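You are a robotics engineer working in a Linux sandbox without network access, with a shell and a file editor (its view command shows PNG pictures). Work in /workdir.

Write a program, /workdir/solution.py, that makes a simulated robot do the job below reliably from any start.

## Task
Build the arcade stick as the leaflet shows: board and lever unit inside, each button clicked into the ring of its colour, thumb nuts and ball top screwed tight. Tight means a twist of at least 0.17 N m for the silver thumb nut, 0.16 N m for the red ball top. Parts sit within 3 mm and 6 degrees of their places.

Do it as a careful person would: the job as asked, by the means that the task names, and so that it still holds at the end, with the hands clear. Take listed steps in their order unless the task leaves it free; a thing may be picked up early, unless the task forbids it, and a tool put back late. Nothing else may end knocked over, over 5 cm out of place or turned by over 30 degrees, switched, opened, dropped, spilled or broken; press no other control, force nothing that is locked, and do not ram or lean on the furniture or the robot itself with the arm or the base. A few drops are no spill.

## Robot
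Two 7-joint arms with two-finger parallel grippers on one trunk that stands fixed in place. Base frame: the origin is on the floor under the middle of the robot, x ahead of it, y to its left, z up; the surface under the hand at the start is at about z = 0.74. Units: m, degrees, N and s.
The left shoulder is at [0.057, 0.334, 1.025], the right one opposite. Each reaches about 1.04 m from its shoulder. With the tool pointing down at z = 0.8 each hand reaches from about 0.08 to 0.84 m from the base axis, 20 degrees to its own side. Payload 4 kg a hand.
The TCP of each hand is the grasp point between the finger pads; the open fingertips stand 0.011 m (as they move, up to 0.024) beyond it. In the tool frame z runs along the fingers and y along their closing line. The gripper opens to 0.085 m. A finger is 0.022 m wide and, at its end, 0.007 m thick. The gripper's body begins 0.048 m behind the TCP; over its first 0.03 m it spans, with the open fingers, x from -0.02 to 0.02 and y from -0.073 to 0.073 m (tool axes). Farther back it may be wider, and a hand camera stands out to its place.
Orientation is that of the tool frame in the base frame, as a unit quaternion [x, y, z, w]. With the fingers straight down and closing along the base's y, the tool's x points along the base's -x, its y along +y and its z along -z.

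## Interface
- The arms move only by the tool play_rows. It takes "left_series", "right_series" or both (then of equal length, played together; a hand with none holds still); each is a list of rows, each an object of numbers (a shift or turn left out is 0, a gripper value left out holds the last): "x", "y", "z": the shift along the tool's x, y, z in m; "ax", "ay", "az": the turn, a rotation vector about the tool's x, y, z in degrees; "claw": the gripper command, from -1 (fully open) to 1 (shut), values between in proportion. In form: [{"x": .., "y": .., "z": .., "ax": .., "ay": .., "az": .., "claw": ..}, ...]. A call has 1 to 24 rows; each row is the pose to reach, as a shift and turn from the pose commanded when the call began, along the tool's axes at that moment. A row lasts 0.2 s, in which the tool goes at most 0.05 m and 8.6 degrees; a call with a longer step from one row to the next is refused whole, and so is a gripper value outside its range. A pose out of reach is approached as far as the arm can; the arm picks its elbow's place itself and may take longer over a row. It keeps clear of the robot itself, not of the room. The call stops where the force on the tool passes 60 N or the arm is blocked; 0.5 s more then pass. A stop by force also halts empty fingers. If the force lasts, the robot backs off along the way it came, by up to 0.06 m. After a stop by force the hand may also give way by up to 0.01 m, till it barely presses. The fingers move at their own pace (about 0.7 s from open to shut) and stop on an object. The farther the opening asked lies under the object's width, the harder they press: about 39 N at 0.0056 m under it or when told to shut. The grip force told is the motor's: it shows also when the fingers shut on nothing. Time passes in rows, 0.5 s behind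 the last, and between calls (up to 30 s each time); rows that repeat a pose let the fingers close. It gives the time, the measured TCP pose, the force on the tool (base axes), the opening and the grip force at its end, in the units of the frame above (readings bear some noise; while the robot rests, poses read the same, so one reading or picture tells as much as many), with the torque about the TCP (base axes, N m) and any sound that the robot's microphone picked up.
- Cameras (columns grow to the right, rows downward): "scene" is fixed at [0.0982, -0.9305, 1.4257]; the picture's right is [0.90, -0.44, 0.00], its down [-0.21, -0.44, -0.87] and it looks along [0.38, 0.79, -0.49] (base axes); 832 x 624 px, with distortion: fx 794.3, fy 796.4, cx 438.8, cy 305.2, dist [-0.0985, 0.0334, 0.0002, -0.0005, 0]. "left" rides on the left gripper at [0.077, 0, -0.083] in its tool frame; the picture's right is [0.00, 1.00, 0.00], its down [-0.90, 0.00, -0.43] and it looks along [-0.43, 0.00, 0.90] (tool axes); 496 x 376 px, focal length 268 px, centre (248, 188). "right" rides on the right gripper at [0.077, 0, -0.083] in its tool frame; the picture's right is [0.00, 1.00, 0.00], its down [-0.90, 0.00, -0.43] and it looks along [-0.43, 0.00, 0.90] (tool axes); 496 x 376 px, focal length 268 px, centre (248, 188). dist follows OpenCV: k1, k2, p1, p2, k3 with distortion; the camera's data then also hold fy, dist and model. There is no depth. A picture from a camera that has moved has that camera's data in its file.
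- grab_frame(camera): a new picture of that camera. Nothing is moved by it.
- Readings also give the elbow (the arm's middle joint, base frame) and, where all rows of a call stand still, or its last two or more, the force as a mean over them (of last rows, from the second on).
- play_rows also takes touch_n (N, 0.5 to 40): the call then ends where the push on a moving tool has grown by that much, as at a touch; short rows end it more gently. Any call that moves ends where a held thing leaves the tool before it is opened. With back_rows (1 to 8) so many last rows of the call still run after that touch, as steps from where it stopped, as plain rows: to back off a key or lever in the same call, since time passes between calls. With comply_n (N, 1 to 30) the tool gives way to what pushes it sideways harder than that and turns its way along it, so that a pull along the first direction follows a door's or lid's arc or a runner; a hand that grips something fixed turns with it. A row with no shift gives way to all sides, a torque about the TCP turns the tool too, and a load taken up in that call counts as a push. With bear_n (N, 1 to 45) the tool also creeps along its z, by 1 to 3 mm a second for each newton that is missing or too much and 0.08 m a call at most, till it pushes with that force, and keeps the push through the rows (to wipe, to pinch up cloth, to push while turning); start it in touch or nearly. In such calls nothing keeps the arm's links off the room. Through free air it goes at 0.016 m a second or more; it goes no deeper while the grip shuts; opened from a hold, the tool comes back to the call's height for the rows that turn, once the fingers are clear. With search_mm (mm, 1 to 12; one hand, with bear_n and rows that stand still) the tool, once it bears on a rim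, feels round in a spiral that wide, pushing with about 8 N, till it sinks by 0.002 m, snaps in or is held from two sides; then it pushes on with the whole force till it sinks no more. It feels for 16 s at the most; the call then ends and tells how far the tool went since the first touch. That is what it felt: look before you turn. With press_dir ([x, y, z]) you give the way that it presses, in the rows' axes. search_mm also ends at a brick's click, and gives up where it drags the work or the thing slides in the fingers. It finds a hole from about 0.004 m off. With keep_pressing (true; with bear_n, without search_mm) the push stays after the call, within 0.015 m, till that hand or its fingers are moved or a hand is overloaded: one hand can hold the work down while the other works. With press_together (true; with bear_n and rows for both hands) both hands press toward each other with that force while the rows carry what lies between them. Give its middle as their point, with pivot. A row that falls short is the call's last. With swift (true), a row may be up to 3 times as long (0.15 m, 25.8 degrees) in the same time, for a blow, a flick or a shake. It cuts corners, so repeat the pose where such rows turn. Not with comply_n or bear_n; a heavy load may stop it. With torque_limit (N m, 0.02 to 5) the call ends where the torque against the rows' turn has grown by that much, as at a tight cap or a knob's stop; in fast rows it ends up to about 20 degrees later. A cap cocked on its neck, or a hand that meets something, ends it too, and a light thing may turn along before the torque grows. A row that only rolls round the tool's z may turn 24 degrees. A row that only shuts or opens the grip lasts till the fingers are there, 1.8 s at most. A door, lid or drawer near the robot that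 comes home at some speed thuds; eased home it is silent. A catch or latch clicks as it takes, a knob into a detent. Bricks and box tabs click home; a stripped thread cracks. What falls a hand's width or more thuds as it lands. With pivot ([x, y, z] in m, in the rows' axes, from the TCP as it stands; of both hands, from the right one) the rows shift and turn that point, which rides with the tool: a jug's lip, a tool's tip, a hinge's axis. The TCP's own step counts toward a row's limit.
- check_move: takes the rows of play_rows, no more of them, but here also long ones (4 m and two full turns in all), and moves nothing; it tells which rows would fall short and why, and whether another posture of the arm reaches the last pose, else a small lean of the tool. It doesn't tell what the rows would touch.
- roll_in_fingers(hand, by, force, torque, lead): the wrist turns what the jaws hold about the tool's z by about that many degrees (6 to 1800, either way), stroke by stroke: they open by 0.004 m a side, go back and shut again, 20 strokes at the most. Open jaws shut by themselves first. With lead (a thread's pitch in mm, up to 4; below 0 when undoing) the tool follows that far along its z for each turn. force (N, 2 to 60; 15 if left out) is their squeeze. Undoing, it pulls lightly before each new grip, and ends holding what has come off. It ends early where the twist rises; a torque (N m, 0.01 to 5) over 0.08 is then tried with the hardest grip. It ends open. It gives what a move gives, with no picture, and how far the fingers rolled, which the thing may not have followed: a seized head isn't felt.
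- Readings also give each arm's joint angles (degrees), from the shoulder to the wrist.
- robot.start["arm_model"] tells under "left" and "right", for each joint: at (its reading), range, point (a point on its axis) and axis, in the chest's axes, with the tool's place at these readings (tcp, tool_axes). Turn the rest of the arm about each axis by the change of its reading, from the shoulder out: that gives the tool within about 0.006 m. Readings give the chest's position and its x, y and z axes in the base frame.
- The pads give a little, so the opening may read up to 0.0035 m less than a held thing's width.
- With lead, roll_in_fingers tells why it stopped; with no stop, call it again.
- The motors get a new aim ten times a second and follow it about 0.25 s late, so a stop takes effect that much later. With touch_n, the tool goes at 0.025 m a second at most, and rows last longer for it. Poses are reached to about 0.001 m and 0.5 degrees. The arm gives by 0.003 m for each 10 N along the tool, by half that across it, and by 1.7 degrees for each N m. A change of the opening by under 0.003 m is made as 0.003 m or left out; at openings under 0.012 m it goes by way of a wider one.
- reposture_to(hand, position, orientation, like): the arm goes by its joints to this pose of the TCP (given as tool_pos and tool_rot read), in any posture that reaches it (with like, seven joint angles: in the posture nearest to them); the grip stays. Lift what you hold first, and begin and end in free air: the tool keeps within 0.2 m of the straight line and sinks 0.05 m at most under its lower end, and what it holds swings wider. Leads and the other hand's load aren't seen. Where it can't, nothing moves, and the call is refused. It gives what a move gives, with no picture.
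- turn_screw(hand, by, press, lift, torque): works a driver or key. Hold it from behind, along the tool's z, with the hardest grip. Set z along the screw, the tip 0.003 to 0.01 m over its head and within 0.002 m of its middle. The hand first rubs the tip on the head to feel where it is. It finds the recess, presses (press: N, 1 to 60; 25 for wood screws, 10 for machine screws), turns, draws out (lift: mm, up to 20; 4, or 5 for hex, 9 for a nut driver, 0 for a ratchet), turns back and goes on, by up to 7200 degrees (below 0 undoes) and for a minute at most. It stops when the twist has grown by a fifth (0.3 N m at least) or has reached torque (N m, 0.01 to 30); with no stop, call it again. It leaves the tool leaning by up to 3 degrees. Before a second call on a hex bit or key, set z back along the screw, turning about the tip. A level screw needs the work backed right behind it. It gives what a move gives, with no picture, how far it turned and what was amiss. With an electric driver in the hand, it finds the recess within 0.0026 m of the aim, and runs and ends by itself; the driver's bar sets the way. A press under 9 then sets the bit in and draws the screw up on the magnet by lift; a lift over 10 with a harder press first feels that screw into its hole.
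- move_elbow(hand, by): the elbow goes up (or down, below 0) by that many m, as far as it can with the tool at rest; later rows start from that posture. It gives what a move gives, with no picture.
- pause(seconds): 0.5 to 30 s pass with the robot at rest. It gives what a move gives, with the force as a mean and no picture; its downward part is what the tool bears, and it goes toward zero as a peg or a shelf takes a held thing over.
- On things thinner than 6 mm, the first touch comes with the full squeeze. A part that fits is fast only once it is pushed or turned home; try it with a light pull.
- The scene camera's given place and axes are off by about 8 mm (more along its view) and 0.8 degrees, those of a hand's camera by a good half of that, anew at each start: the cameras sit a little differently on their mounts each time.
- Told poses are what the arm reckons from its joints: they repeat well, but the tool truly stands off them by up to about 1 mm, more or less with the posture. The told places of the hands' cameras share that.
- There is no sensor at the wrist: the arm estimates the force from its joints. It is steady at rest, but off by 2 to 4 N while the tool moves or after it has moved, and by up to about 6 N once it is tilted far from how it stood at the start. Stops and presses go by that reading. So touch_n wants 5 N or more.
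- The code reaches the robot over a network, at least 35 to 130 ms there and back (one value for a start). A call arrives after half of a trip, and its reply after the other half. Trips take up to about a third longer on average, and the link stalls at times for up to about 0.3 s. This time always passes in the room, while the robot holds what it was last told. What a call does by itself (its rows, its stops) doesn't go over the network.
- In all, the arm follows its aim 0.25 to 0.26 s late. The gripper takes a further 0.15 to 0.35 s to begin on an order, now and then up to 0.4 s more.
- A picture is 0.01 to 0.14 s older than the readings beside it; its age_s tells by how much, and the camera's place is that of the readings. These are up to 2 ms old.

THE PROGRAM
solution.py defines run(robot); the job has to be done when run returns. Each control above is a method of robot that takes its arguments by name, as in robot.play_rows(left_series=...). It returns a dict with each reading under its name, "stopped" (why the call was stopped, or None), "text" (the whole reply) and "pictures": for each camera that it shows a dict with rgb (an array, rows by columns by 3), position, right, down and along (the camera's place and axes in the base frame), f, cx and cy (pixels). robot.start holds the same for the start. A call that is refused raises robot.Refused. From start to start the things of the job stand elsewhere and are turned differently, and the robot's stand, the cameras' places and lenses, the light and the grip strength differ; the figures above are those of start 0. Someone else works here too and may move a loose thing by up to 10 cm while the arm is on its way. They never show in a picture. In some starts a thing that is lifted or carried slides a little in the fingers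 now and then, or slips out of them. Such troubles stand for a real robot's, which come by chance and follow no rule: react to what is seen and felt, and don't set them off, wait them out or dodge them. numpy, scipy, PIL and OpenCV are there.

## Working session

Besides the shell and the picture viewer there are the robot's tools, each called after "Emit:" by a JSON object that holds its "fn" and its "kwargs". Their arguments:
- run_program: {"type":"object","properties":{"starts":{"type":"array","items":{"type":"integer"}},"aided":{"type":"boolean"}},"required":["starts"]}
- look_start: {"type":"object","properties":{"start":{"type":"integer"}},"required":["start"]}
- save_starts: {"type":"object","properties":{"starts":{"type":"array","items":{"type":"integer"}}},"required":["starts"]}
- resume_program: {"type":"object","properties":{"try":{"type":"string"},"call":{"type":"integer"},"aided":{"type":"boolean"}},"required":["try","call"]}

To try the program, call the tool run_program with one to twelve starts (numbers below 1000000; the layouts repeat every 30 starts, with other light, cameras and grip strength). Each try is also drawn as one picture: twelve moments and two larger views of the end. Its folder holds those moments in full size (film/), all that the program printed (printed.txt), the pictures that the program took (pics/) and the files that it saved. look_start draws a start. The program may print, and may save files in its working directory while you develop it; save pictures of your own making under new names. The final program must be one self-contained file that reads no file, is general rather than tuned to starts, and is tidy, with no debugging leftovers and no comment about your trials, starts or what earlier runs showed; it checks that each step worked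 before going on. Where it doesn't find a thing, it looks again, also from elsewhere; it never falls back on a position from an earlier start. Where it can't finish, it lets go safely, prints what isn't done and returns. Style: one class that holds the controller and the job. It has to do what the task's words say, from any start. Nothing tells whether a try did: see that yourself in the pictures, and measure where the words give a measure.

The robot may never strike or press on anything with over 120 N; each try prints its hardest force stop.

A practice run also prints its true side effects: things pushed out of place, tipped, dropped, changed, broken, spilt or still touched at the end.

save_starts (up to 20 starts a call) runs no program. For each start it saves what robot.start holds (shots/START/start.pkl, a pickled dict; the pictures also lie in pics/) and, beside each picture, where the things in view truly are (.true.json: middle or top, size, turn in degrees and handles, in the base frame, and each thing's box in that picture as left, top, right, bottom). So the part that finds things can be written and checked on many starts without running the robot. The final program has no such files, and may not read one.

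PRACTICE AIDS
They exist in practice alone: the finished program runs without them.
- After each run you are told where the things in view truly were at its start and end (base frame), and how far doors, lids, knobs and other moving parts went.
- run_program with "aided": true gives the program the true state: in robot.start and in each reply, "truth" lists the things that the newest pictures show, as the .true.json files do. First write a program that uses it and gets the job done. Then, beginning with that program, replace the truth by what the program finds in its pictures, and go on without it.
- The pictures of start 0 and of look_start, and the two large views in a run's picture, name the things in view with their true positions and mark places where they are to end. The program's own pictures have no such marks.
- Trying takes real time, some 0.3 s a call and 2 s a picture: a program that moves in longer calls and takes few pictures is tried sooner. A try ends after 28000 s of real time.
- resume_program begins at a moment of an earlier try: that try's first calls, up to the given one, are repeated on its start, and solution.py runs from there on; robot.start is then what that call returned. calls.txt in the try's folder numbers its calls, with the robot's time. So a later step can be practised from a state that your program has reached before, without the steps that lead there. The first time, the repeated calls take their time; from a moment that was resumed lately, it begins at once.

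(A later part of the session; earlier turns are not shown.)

```bash
cd /workdir && ls && cat mk.sh && wc -l src/parts/*.py
```

```text
dev
keep_final_024.py
keep_final_025.py
lg
mk.sh
pics
runs
shots
solution.py
src
start0
v
#!/bin/bash
# mk.sh final | mk.sh dev "extra python"
cd /workdir; cat src/parts/a_geometry.py > /tmp/s.py; echo >> /tmp/s.py; cat src/parts/b_vision.py src/parts/c_class.py >> /tmp/s.py
if [ "$1" = dev ]; then cat dev/tail.py >> /tmp/s.py; echo "$2" >> /tmp/s.py; fi
python -m py_compile /tmp/s.py && cp /tmp/s.py solution.py; wc -l solution.py
  334 src/parts/a_geometry.py
  271 src/parts/b_vision.py
  676 src/parts/c_class.py
 1281 total
```

```bash
cd /workdir && cat src/parts/a_geometry.py
```

```text
"""Builds the arcade stick in the order of its leaflet.

The left hand does the assembly; the right hand brings over what the left cannot reach.
Lengths are millimetres, angles degrees and poses 4 x 4 matrices in the base frame.
"""
from contextlib import suppress
from types import SimpleNamespace

import cv2
import numpy as np
from numpy.linalg import inv, norm
from scipy.spatial.transform import Rotation

# ---------------------------------------------------------------------------- geometry


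def turn(vector):
    return Rotation.from_rotvec(vector, degrees=True).as_matrix()


def turn_of(matrix):
    return Rotation.from_matrix(matrix[:3, :3]).as_rotvec(degrees=True)


def frame(position=(0, 0, 0), rotation=np.eye(3)):
    pose = np.eye(4)
    pose[:3, :3], pose[:3, 3] = rotation, position
    return pose


def upright(position, yaw=0.0):
    return frame(position, turn([0, 0, yaw]))


def shifted(pose, shift):
    return frame(shift) @ pose


def raised(pose, height):
    return shifted(pose, (0, 0, height))


def turned(pose, vector, about):
    return frame(about, turn(vector)) @ shifted(pose, -np.asarray(about))


def pointing_down(position, yaw, lean=0.0):
    """A pose of the tool; lean lifts the side that carries the camera."""
    return frame(position, turn([0, 0, yaw]) @ turn([0, 180 + lean, 0]))


def origin(pose):
    return pose[:3, 3].copy()


def yaw_of(pose):
    return np.degrees(np.arctan2(-pose[0, 1], pose[1, 1]))


def tilt_of(pose):
    return np.degrees(np.arccos(np.clip(pose[2, 2], -1, 1)))


def lean_of(tool):
    return np.degrees(np.arctan2(tool[2, 0], -tool[2, 2]))


def placed(pose, points):
    return np.asarray(points, float) @ pose[:3, :3].T + pose[:3, 3]


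def apart(first, second):
    """Level distance between the origins of two poses."""
    return norm(first[:2, 3] - second[:2, 3])


def wrap(angle):
    return (angle + 180) % 360 - 180


def circle(radius, z, x=0.0, y=0.0, count=32):
    angles = np.arange(count) * 2 * np.pi / count
    return np.column_stack([x + radius * np.cos(angles), y + radius * np.sin(angles), np.full(count, z)])


def rectangle(length, width, z, x=0.0, y=0.0):
    corners = ((-1, -1), (1, -1), (1, 1), (-1, 1))
    return np.array([(x + i * length / 2, y + j * width / 2, z) for i, j in corners], float)


def edges(outline, inside=0, spacing=5.0):
    """Rows of point, tangent and polarity along an outline; inside is 1 if it is brighter, -1 if darker."""
    rows = []
    for start, end in zip(outline, np.roll(outline, -1, axis=0)):
        length = norm(end - start)
        count = max(1, int(length / spacing))
        rows += [[*(start + (end - start) * (k + 0.5) / count), *(end - start) / length, inside] for k in range(count)]
    return np.array(rows)


def block(xs, ys, zs):
    return np.stack(np.meshgrid(xs, ys, zs), -1).reshape(-1, 3).astype(float)


def changed(record, **changes):
    return SimpleNamespace(**{**vars(record), **changes})


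# ---------------------------------------------------------------------------- the robot

SHOULDER = {"left": frame((60, 330, 1025)), "right": frame((60, -330, 1025))}
PARKED = {"left": pointing_down((490, 720, 970), 120), "right": pointing_down((440, -440, 970), -140)}
SURVEY = {"left": [pointing_down((x, y, 970), yaw) for x, y, yaw in
                   ((490, 720, 120), (570, 560, 90), (570, 400, 90), (570, 240, 90), (570, 80, 90))],
          "right": [pointing_down((x, y, 970), -90) for x, y in ((620, 20), (640, -130), (620, -280))]}
EASY_REACH, FULL_REACH, WRIST_TO_TCP, FULL_OPENING = 700.0, 730.0, 310.0, 85.0
MARGIN = 12

# How the hand may lean against a toppled part to take it, and how it then leans to set the part down.
TIPPING = {**{lean: lean for lean in range(-30, 61, 5)}, -90: 0, 90: 0, 150: 60, 180: 0}


def stretch(hand, tool):
    """Distance from the shoulder to the wrist."""
    return norm(placed(tool, (0, 0, -WRIST_TO_TCP)) - origin(SHOULDER[hand]))


def within_reach(hand, tool):
    """The pose, drawn level toward the shoulder as far as it is out of reach."""
    inward = (origin(SHOULDER[hand]) - origin(tool)) * (1, 1, 0)
    while stretch(hand, tool) > FULL_REACH:
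        tool = shifted(tool, inward / norm(inward))
    return tool


def winding(hand, tool):
    """How far the wrist is rolled from its middle, where the camera is on the side away from the shoulder."""
    x, y, _ = origin(tool) - origin(SHOULDER[hand])
    return wrap(yaw_of(tool) - np.degrees(np.arctan2(y, x)) - 180)


def workable(hand, tool):
    """Whether the arm can take a pose and rise from it; a hand that leans far has to point away from the shoulder."""
    far, wound, lean = stretch(hand, raised(tool, 30)), abs(winding(hand, tool)), lean_of(tool)
    return far <= FULL_REACH and (-34 < lean < 38 and wound <= 160 or 0 < lean < 64 and wound < 35 and far > 320)


def backed_off(tool, way):
    """The pose drawn upward between the planes of its finger pads."""
    up = np.array([0, 0, 1]) - tool[:3, 1] * tool[2, 1]
    return shifted(tool, way * up / norm(up))


def tip_reach(opening):
    """How far the fingertips stand beyond the TCP."""
    return np.sqrt(58.0 ** 2 - (opening / 2 - 5) ** 2) - 33.7


def finger_faces(opening):
    """The lower faces of the stepped fingers in the tool frame."""
    return [rectangle(width, thickness, tip_reach(opening) - back, y=side * (opening + thickness) / 2)
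            for side in (-1, 1) for width, thickness, back in ((22, 8, 0), (22, 18, 15), (40, 34, 38))]


def hand_faces(opening):
    return finger_faces(opening) + [rectangle(40, 100, -48), rectangle(64, 48, -66, 72), rectangle(84, 100, -78),
                                    rectangle(84, 84, -125), rectangle(84, 84, -175)]


def surroundings(faces):
    """Points on and around level rectangular faces, and how far beside its face each lies."""
    points, gaps = [], []
    for face in faces:
        low, high = face.min(axis=0), face.max(axis=0)
        points.append(block(*(np.arange(low[k] - MARGIN, high[k] + MARGIN + 1, 2) for k in (0, 1)), [low[2]]))
        gaps.append(norm(points[-1] - np.clip(points[-1], low, high), axis=1))
    return np.vstack(points), np.concatenate(gaps)


# ---------------------------------------------------------------------------- the things

TABLE = 740.0
MAP_CORNER, MAP_SIZE = np.array([150.0, -650.0]), (950, 1700)
CASE_RIM, PANEL_TOP, REST_HEIGHT = 51.6, 5.0, 22.0
TIGHT = 0.2  # N m: what the task asks, and a reserve for the noise of the reading
LEAST_THREAD = 2.8  # a nut or ball that binds sooner is not down yet
ANY_TILT = (0, 40, 90, 180)
STUDS = [(-123, 78), (123, 78), (123, -78), (-123, -78)]
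PEGS = [(7, 24), (7, 4), (89, 14)]
SHAFT = (-78, -8)
RINGS = [("white", -8, 68), ("white", 31, 68),
         ("red", -8, 6), ("yellow", 31, 20), ("green", 70, 20), ("blue", 109, 16),
         ("red", -8, -33), ("yellow", 31, -19), ("green", 70, -19), ("blue", 109, -23)]

# Each step names the part, the thing that it goes on and its place on that thing.
LEAFLET = ([("board", "case", (48, 14, 15)), ("lever", "case", (*SHAFT, 10.3)), ("panel", "case", (0, 0, CASE_RIM))]
           + [("nut", "panel", (*stud, PANEL_TOP + 0.4)) for stud in STUDS]
           + [(f"{colour} button", "panel", (x, y, PANEL_TOP - 20)) for colour, x, y in RINGS]
           + [("cover", "panel", (*SHAFT, 0)), ("washer", "cover", (0, 0, PANEL_TOP)), ("ball", "cover", (0, 0, 27.4))])


def grip(width, height, depth, x=0.0, y=0.0, yaw=0.0, slack=14.0, cost=0.0):
    """Where the pads hold a part, by what depth the fingertips pass that point, and how far they open for it."""
    return SimpleNamespace(width=width, point=(x, y, height), depth=depth, yaw=yaw, opening=width + slack, cost=cost)


def model(solids, marks=(), undermarks=(), **details):
    """A thing in its own frame, whose origin is under its middle.

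    Shape: solids are outlines filled downward. Loose, it stands foot above the table; fallen, it has one of its tilts.
    Looks: marks and undermarks are the edges on its top and its underside; the points of hull span its silhouette,
    whose polarity is inside. At the height face it shows patches (colour, sign, outlines, cut-outs), which repeat
    after the turn symmetry.
    Handling: it is taken by one of its grips, and lean is the most that the hand may lean to fit it. It meets its
    place at entry over the seat, is eased in with a sway that wide, and is let go or screwed from release.
    """
    return changed(SimpleNamespace(solids=solids, foot=0, tilts=(0, 15), hull=None, inside=0, face=0, symmetry=0, lean=0, sway=1.2,
                                   pitch=0, marks=np.vstack([np.zeros((0, 7)), *marks]),
                                   undermarks=np.vstack([np.zeros((0, 7)), *undermarks])), **details)


def round_model(colour, profile, cutouts=(), **details):
    radius = max(r for r, _ in profile)
    around = [circle(radius + 8, 0)], [circle(radius + 3, 0)]
    patches = 2 * [(colour, 1, [circle(0.85 * radius, 0)], cutouts)] + [(colour, -1, *around), ("table", 1, *around)]
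    solids = [circle(r, z) for r, z in profile]
    return model(solids, radius=radius, patches=patches, hull=np.vstack(solids), **details)


def button_model(colour, rim):
    profile = [(rim - 4.3, 0), (rim - 2, 3.3), (rim, 20.5), (rim, 23), (rim - 4, 28.3), (5, 30)]
    return round_model(colour, profile, marks=[edges(circle(rim - 4, 28.3))], face=21,
                       undermarks=[edges(circle(*profile[0]))], tilts=ANY_TILT,
                       grips=[grip(2 * rim, 22, 6)], lean=20, entry=20, release=11, sway=0)


def pads_model(opening):
    """The outline of the two finger pads as the hand's own camera sees it, in the tool frame."""
    half, tip = opening / 2, tip_reach(opening)
    lines = np.array([[(-10.7, half, tip - 6), (-10.7, half, tip - 28)], [(6, half, tip), (-6, half, tip)],
                      [(10.45, half + 1, tip - 0.85), (10.45, half + 4, tip - 0.85)]])
    rows = [[*point, *(end - start) / norm(end - start), -side]
            for side in (-1, 1) for start, end in lines * (1, side, 1) for point in np.linspace(start, end, 10)]
    return model([], undermarks=rows)


MODELS = {
    "case": model(
        [rectangle(280, 10, CASE_RIM, y=y) for y in (-90, 90)] + [rectangle(10, 190, CASE_RIM, x) for x in (-135, 135)]
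        + [rectangle(280, 190, 10), rectangle(60, 60, 16, *SHAFT)] + [circle(2.5, 68, *stud) for stud in STUDS]
        + [rectangle(26, 26, CASE_RIM, *stud) for stud in STUDS],
        marks=[edges(rectangle(280, 190, CASE_RIM)), edges(rectangle(260, 170, CASE_RIM), -1)]
        + [edges(circle(5, 15, *peg), 1) for peg in PEGS],
        face=CASE_RIM, symmetry=180,
        patches=[("wood", 1, [rectangle(280, 190, 0)], [rectangle(260, 170, 0)]),
                 ("wood", -1, [rectangle(304, 214, 0)], [rectangle(284, 194, 0)]),
                 ("table", -1, [rectangle(240, 150, 0)], [])]),
    "panel": model(
        [rectangle(280, 190, PANEL_TOP)], foot=REST_HEIGHT,
        marks=[edges(circle((12 if colour == "white" else 15) + out, PANEL_TOP, x, y), inside)
               for colour, x, y in RINGS for out, inside in ((4, 1), (0, -1))]
        + [edges(circle(35.6 + 0.9 * inside, PANEL_TOP, *SHAFT, 48), inside) for inside in (1, -1)],
        hull=block((-140, 140), (-95, 95), (0, PANEL_TOP)), inside=-1, face=PANEL_TOP, symmetry=360,
        patches=[(colour, 1, [circle(20, 0, x, y)], [circle(14, 0, x, y)]) for colour, x, y in RINGS[2:]]
        + [("purple", 1, [rectangle(280, 190, 0)], [rectangle(160, 95, 0, 50, -5)]),
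           ("purple", -1, [rectangle(304, 214, 0)], [rectangle(284, 194, 0)])] * 2,
        grips=[grip(9, 2.5, depth, -8, -13.5, 180, 23, cost) for depth, cost in ((11.5, 0), (1, 20))],
        entry=16.4, release=1.5),
    "board": model(
        [rectangle(96, 45, 1.6)] + [rectangle(62, 8, 10.6, 1.2, y) for y in (-18.5, 18.5)],
        marks=[edges(rectangle(96, 45, 1.6), 0, 3)] + [edges(rectangle(62, 8, 10.6, 1.2, y), 0, 3) for y in (-18.5, 18.5)]
        + [edges(circle(2.2, 1.6, x - 48, y - 14, 12), 1) for x, y in PEGS],
        undermarks=[edges(rectangle(96, 45, 0), 0, 3)] + [edges(circle(2.2, 0, x - 48, y - 14, 12)) for x, y in PEGS],
        face=5.0, symmetry=360, tilts=(0, 20, 180),
        patches=[("green", 1, [rectangle(96, 45, 0)], [rectangle(64, 10, 0, 1.2, 18.5)]),
                 ("green", -1, [rectangle(112, 61, 0)], [rectangle(100, 49, 0)])] * 2
        + [("pale", 1, [rectangle(62, 8, 0, 1.2, 18.5)], [])],
        grips=[grip(45, 6, 4, yaw=yaw) for yaw in (0, 180)]
        + [grip(8, 7, 3.5, *place, slack=9, cost=6 + abs(place[0]) / 9)
           for place in block((-18, 0, 18), (-18.5, 18.5), (0, 180))], entry=8, release=1),
    "lever": model(
        [rectangle(54, 84, 41.2), circle(4.5, 69), circle(3, 80)],
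        marks=[edges(rectangle(54, 84, 41.2), 0, 3)]
        + [edges(circle(2.8, 41.2, x, y, 12), -1) for x in (-19, 19) for y in (-19, 19)],
        face=41.2, symmetry=180,
        patches=[("pale", 1, [rectangle(52, 82, 0)], []),
                 ("pale", -1, [rectangle(78, 108, 0)], [rectangle(58, 88, 0)])],
        grips=[grip(54, 36, 8, yaw=yaw) for yaw in (90, 270)], entry=5.7, release=0.7),
    **{f"{colour} button": button_model(colour, 16.5) for colour in ("red", "yellow", "green", "blue")},
    "white button": button_model("pale", 13.6),
    "nut": round_model("pale", [(12.5, 4), (12.5, 12.7)],
                       marks=[edges(circle(12.5, 12.7)), edges(circle(2.6, 12.7, count=16), -1)], face=12.7,
                       undermarks=[edges(circle(r, z, count=n)) for r, z, n in ((12.5, 4, 24), (6, 0, 8), (2.6, 0, 16))],
                       tilts=ANY_TILT, grips=[grip(25, 8.5, 4.5)], entry=11, release=4.5, pitch=0.8),
    "cover": round_model("dark", [(7, 0), (7, 28.6)], inside=-1, face=14, tilts=(0, 90),
                         grips=[grip(14, 22, 6)], lean=20, entry=27.7, release=2),
    "washer": round_model("dark", [(19, 0), (19, 2)], [circle(9, 0)], marks=[edges(circle(7.4, 2, count=16))],
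                          foot=13, face=2, grips=[grip(38, 1, 3.5)], lean=35, entry=23.5, release=5, sway=2),
    "ball": round_model("red", [(17.1 * np.cos(angle), 15.9 + 17.1 * np.sin(angle))
                                for angle in np.radians(np.arange(-60, 81, 10))], face=16,
                        grips=[grip(34.5, 16, 10)], entry=11, release=5, pitch=1.0),
    "spool": model([circle(20, 5), circle(10, 13), circle(6, 19)]),
    "rest": model([rectangle(14, 104, REST_HEIGHT, x) for x in (-70, 70)] + [rectangle(140, 14, 8)]),
    "leaflet": model([rectangle(10, 440, 1.45 * (x + 5), x) for x in range(5, 200, 10)], symmetry=360,
                     patches=[("table", -1, [rectangle(40, 400, 0, 24)], []), ("pale", 1, [rectangle(12, 400, 0, 8)], []),
                              ("table", 1, [rectangle(16, 400, 0, -12)], []),
                              ("table", 1, [rectangle(30, 30, 0, 10, y) for y in (-245, 245)], [])]),
}
ROUND = [kind for kind, shape in MODELS.items() if hasattr(shape, "radius")]


def thing(kind, pose, quality=0.0):
    return SimpleNamespace(kind=kind, shape=MODELS[kind], pose=pose, quality=quality, fitted=kind == "case",
                           fallen=False)


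def gripping(pose, grip, yaw=0, lean=0, floor=-np.inf):
    """The pose of the tool that holds a thing by a grip, with the fingertips kept above the floor."""
    tool = pose @ pointing_down(grip.point, grip.yaw + yaw, lean) @ frame((0, 0, grip.depth - tip_reach(grip.width)))
    return raised(tool, max(0, floor + 0.5 - placed(tool, np.vstack(finger_faces(grip.width)))[:, 2].min()))


def relief_of(things):
    """A map of the heights of the table with these things on it, one cell a millimetre."""
    relief = np.full(MAP_SIZE[::-1], TABLE, np.float32)
    outlines = [placed(each.pose, outline) for each in things for outline in each.shape.solids]
    for outline in sorted(outlines, key=lambda outline: outline[:, 2].max()):
        fill(relief, outline[:, :2] - MAP_CORNER, outline[:, 2].max())
    return relief


def room_in(free):
    """For each cell of a map the distance to the nearest that is not free."""
    return cv2.distanceTransform(np.uint8(free), cv2.DIST_L2, 5)
```

```bash
cd /workdir && cat src/parts/b_vision.py
```

```text
# ---------------------------------------------------------------------------- pictures

NEAR, MIDDLING, FAR = (4, 3, 2, 1.5), (6, 4, 3, 2, 1.5), (11, 8, 5, 3, 2, 1.5)  # pixels searched, round by round


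def tones(rgb):
    """Per pixel the logarithms of red over green, green over blue and brightness."""
    logs = np.log(cv2.GaussianBlur(rgb.astype(np.float32), (0, 0), 0.8) + 4)
    return np.stack([logs[..., 0] - logs[..., 1], logs[..., 1] - logs[..., 2], logs.max(axis=2)], -1)


def table_tone_of(views):
    pixels = np.vstack([tones(view.rgb)[view.rgb.max(axis=2) < 250] for view in views])
    warmth = pixels[:, 0] + pixels[:, 1]
    return np.median(pixels[(warmth > 0.25) & (warmth < 0.9) & (pixels[:, 2] > 4.6)], axis=0)


def colour_masks(rgb, table_tone):
    """Which pixels show each colour, with the oak of the table as the white balance."""
    red, yellow, light = np.moveaxis(tones(rgb) - table_tone + (0.13, 0.29, 0), -1, 0)
    strength, hue = np.hypot(red, yellow), np.degrees(np.arctan2(yellow, red))

    def coloured(middle, spread, least):
        return (abs(wrap(hue - middle)) < spread) & (strength > least) & (light > -1.9)

    return {"table": (abs(red - 0.11) < 0.09) & (abs(yellow - 0.29) < 0.12) & (light > -1.2),
            "wood": coloured(56, 12, 0.35) & (red > 0.2), "red": coloured(3, 24, 0.3), "yellow": coloured(88, 16, 0.5),
            "green": coloured(148, 28, 0.25), "blue": coloured(228, 22, 0.3), "purple": coloured(285, 35, 0.14),
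            "pale": (strength < 0.15) & (light > -0.8), "dark": (strength < 0.2) & (light < -0.3) | (light < -1.3)}


def project(view, points):
    local = placed(inv(view.camera), points)
    return local[..., :2] / np.maximum(local[..., 2:], 1.0) * view.focal + view.centre


def sample(image, pixels):
    pixels = pixels.astype(np.float32)
    return cv2.remap(image, pixels[..., 0], pixels[..., 1], cv2.INTER_CUBIC, borderMode=cv2.BORDER_REPLICATE)


def fill(image, outline, value):
    hull = cv2.convexHull(np.clip(np.round(outline[:, :2] * 8), -1e5, 1e5).astype(np.int32))
    cv2.fillConvexPoly(image, hull, float(value), shift=3)


def lookup(image, points):
    """The values of an image at the nearest pixels, 0 outside it."""
    cells = np.round(points[..., :2]).astype(int)
    inside = np.clip(cells, 0, np.array(image.shape[::-1]) - 1)
    return image[inside[..., 1], inside[..., 0]] * (cells == inside).all(axis=-1)


def on_map(image, points):
    return lookup(image, points[..., :2] - MAP_CORNER)


def without(view, things):
    """The view with these things blanked out."""
    clear = view.clear.copy()
    for each in things:
        for outline in each.shape.solids:
            fill(clear, project(view, placed(each.pose, np.vstack([outline, outline * (1, 1, 0)]))), 0)
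    return changed(view, clear=cv2.erode(clear, np.ones((5, 5), np.uint8)))


def map_to_picture(view, height, cell):
    """The homography from a map of the level plane at that height to the picture."""
    plane = np.array([[cell, 0, MAP_CORNER[0]], [0, cell, MAP_CORNER[1]], [0, 0, height], [0, 0, 1]])
    lens = np.array([[view.focal, 0, view.centre[0]], [0, view.focal, view.centre[1]], [0, 0, 1]])
    return lens @ (inv(view.camera) @ plane)[:3]


def confined(view, table_top):
    """The view with all that lies beside the table blanked out."""
    table = cv2.warpPerspective(np.uint8(table_top), map_to_picture(view, TABLE, 1), view.clear.shape[::-1])
    return changed(view, clear=view.clear * table)


def from_above(views, colour, height, cell):
    """A map of the level plane at that height: 1 where it shows the colour, -1 where not, 0 where unseen."""
    size, total = (MAP_SIZE[0] // cell, MAP_SIZE[1] // cell), 0
    for view in views:
        votes = np.dstack([view.clear * (2.0 * view.masks[colour] - 1), view.clear]).astype(np.float32)
        total += cv2.warpPerspective(votes, inv(map_to_picture(view, height, cell)), size)
    return total[..., 0] / np.maximum(total[..., 1], 1)


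def match_patches(views, shape, foot, least, unseen=0, cell=2):
    """Scores and poses, best first, at which the views show the colour patches of a thing."""
    half = int(max(norm(patch[2][0], axis=1).max() for patch in shape.patches) / cell) + 1
    maps = {colour: from_above(views, colour, foot + shape.face, cell) for colour in {p[0] for p in shape.patches}}
    left, top, width, height = cv2.boundingRect(np.uint8(next(iter(maps.values())) != 0))
    maps = {colour: np.where(votes == 0, unseen, votes)[top:top + height, left:left + width]
            for colour, votes in maps.items()}
    best, best_yaw = np.full((height, width), -1, np.float32), np.zeros((height, width))
    for yaw in range(0, max(shape.symmetry, 1), 3):
        kernels = dict.fromkeys(maps, 0)
        for colour, sign, outlines, cutouts in shape.patches:
            patch = np.zeros((2 * half + 1,) * 2, np.float32)
            for value, group in ((1, outlines), (0, cutouts)):
                for outline in group:
                    fill(patch, outline @ turn([0, 0, -yaw]) / cell + half, value)
            kernels[colour] += sign * patch / patch.sum() / len(shape.patches)
        score = sum(cv2.filter2D(maps[colour], -1, kernels[colour], borderType=cv2.BORDER_CONSTANT) for colour in maps)
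        best_yaw[score > best] = yaw
        best = np.maximum(best, score)
    found = []
    while best.size and best.max() > least and len(found) < 12:
        row, column = np.unravel_index(best.argmax(), best.shape)
        spot = MAP_CORNER + cell * np.array([left + column, top + row])
        found.append((best[row, column], upright((*spot, foot), best_yaw[row, column])))
        cv2.circle(best, (int(column), int(row)), half, -1, -1)
    return found


def in_sight(view, points, relief):
    """Which points are in the picture and hidden neither by the hand nor by what stands on the table."""
    seen = lookup(view.clear, project(view, points)) > 0
    if relief is not None:
        rays = origin(view.camera) - points
        path = points[:, None] + rays[:, None] / rays[:, None, 2:] * np.arange(1.0, 80.0, 2.0)[:, None]
        seen &= (on_map(relief, path) < path[..., 2]).all(axis=1)
    return seen


def expected_edges(view, shape, pose):
    """Points, tangents and polarities of the edges that a thing shows to the view."""
    rows = shape.marks if origin(inv(pose) @ view.camera)[2] > shape.face else shape.undermarks
    if shape.hull is not None:
        corners = cv2.convexHull(np.float32(project(view, placed(pose, shape.hull))), clockwise=True, returnPoints=False)
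        rows = np.vstack([rows, edges(shape.hull[corners.ravel()], shape.inside, 3)])
    return placed(pose, rows[:, :3]), rows[:, 3:6] @ pose[:3, :3].T, rows[:, 6]


def find_edges(view, points, tangents, inside, reach):
    """Normals of the expected edges, and the offset along them and contrast of the edge that the picture shows."""
    pixels = project(view, points)
    along = project(view, points + 0.1 * tangents) - pixels
    normals = along[:, ::-1] * (-1, 1) / np.maximum(norm(along, axis=1, keepdims=True), 1e-9)
    steps = np.arange(-reach - 1, reach + 1.01, 0.5)
    profile = sample(view.image, pixels[:, None] + normals[:, None] * steps[:, None])
    change = profile[:, 2:] - profile[:, :-2]
    contrast = norm(change, axis=2) * (change.sum(axis=2) * inside[:, None] <= 0)
    before, at, after = contrast[:, :-2], contrast[:, 1:-1], contrast[:, 2:]
    peaks = at * ((at >= before) & (at >= after))
    best = np.arange(len(points)), np.argmax(peaks / (1 + (steps[2:-2] / reach) ** 2), axis=1)
    bend = np.minimum(before[best] - 2 * at[best] + after[best], -1e-6)
    offsets = steps[2:-2][best[1]] + np.clip(0.25 * (before[best] - after[best]) / bend, -0.25, 0.25)
    return normals, offsets, peaks[best]


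def fit_edges(views, shape, pose, freedom, relief=None, reaches=MIDDLING, mount_freedom=(0,) * 6):
    """Moves a pose until the model's edges lie on those in the views.

    freedom is how far each of its shifts and turns may be off, mount_freedom the same for the camera on the hand.
    The result holds the pose, the change of the mount, how many edge points were in sight and the share of them met.
    """
    scale = np.array([*freedom, *mount_freedom], float)
    result = SimpleNamespace(pose=pose, mount=np.eye(4), seen=0, support=0.0)
    gone = np.zeros(12)
    for reach in reaches:
        slopes, misses, contrasts = [], [], []
        for view in views:
            view = changed(view, camera=view.camera @ result.mount)
            points, tangents, inside = expected_edges(view, shape, result.pose)
            seen = in_sight(view, points, relief)
            if not seen.any():
                continue
            points = points[seen]
            normals, offsets, contrast = find_edges(view, points, tangents[seen], inside[seen], reach)
            local = placed(inv(view.camera), points)
            depth = local[:, 2:]
            pull = np.column_stack([normals, -(normals * local[:, :2] / depth).sum(axis=1)]) * view.focal / depth
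            push = pull @ view.camera[:3, :3].T
            slopes.append(np.hstack([push, np.radians(np.cross(points - origin(result.pose), push)),
                                     -pull, -np.radians(np.cross(local, pull))]) * scale)
            misses.append(offsets)
            contrasts.append(contrast)
        if not slopes:
            return SimpleNamespace(pose=pose, mount=np.eye(4), seen=0, support=0.0)
        slopes, misses, met = np.vstack(slopes), np.concatenate(misses), np.concatenate(contrasts) > 5
        step = np.zeros(12)
        for spread in np.linspace(0.8, 0.2, 8) * reach:
            weighted = slopes.T * met / (1 + ((misses - slopes @ step) / spread) ** 2)
            step = np.linalg.solve(weighted @ slopes + np.eye(12), weighted @ misses - gone)
        gone += step
        change = step * scale
        result.pose = shifted(turned(result.pose, change[3:6], origin(result.pose)), change[:3])
        result.mount = result.mount @ frame(change[6:9], turn(change[9:]))
        result.seen, result.support = len(met), np.mean(met & (abs(misses - slopes @ step) < 0.9))
    return result


def mount_from_pads(views):
    """The shift of a hand's camera from its told place, from where it sees the fingers against a bright ground."""
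    view = changed(views[0], image=np.minimum(np.max([view.image for view in views], axis=0), 127),
                   clear=np.ones_like(views[0].clear), camera=views[0].told)
    return fit_edges([view], pads_model(view.opening), view.tool, (0,) * 6, None, (24, 20, 16, 10, 6, 4, 3, 2, 2),
                     (5, 5, 8, 0, 0, 0)).mount


def find_large(views, kind, foot):
    """The best fit of a large thing standing at that height, or None."""
    shape, fits = MODELS[kind], []
    matches = match_patches(views, shape, foot, 0.25)
    for pose in [pose for score, pose in matches[:4] if score > 0.6 * matches[0][0]]:
        for start in [pose @ upright((step, 0, 0), yaw) for step in (0, -11, 11) for yaw in (0, 180)]:
            fits.append(fit_edges(views, shape, start, (5, 5, 0, 0, 0, 3), relief_of([thing(kind, start)])))
    return max((fit for fit in fits if fit.seen > 80 and fit.support > 0.55), key=lambda fit: fit.support, default=None)


def evidence(fit):
    return fit.seen * (fit.support - 0.5)


def likely_spots(views, shape):
    """Poses at any height, best first, at which the views show the colours of a part."""
    matches = [match for height in (0, 20, 40, 57) for match in match_patches(views, shape, TABLE + height, -0.4, -1)]
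    spots = []
    for _, pose in sorted(matches, key=lambda match: -match[0]):
        if all(apart(pose, other) > 20 for other in spots):
            spots.append(pose)
    return spots[:8]


def fit_fallen(views, shape, spot, relief):
    """The best fit of a part that lies about that spot, tipped any way."""
    middle = (0, 0, np.vstack(shape.solids)[:, 2].max() / 2)
    starts = [upright(placed(spot, middle), yaw_of(spot) + yaw) @ inv(frame(middle, turn(tip)))
              for yaw in range(0, max(shape.symmetry, 1), 180)
              for tilt in shape.tilts for tip in circle(tilt, 0, count=1 if tilt in (0, 180) else 4 if tilt < 30 else 8)]
    return max((fit_edges(views, shape, start, (5, 5, 5, 10, 10, 10), relief, FAR) for start in [spot, *starts]), key=evidence)


def looks_like(view, kind, pose):
    """Tells parts of one colour and size apart: a nut has a dark bore, and a ball lacks the edge of a button's cap."""
    if kind in ("nut", "white button"):
        bore, top = (sample(view.image, project(view, placed(pose, circle(r, 12.7)))[None]).mean(axis=2) for r in (1, 7))
        return (bore.min() < 0.8 * np.median(top)) == (kind == "nut")
    if kind in ("ball", "red button"):
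        cap = MODELS["red button"].marks
        contrast = find_edges(view, placed(pose, cap[:, :3]), cap[:, 3:6], cap[:, 6], 1.5)[2]
        return (np.percentile(contrast, 25) < 8) == (kind == "ball")
    return True


def find_round(view):
    """The round parts that the view shows standing on the table; quality is their lead over any other reading."""
    candidates = []
    for kind in ROUND:
        shape = MODELS[kind]
        for score, pose in match_patches([view], shape, TABLE + shape.foot, 0.35):
            away = (origin(pose) - origin(view.camera)) * (1, 1, 0) / apart(pose, view.camera)
            fit = max((fit_edges([view], shape, shifted(pose, step * away), (4, 4, 0, 0, 0, 0)) for step in (0, -6, 6)),
                      key=lambda fit: fit.support)
            whole = fit.seen > 0.7 * len(expected_edges(view, shape, fit.pose)[0])
            quality = score + fit.support - 0.3 * (not looks_like(view, kind, fit.pose)) - 0.2 * (kind == "ball")
            if whole and fit.support > 0.55:
                candidates.append(thing(kind, fit.pose, quality))
    found = []
    for part in candidates:
        rivals = [other.quality for other in candidates
                  if overlap(part, other) and (other.kind != part.kind or other.quality > part.quality)]
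        found.append(changed(part, quality=part.quality - max([1.25, *rivals])))
    return [part for part in found if part.quality > 0]


def overlap(part, other):
    return apart(part.pose, other.pose) < part.shape.radius + other.shape.radius - 3
```

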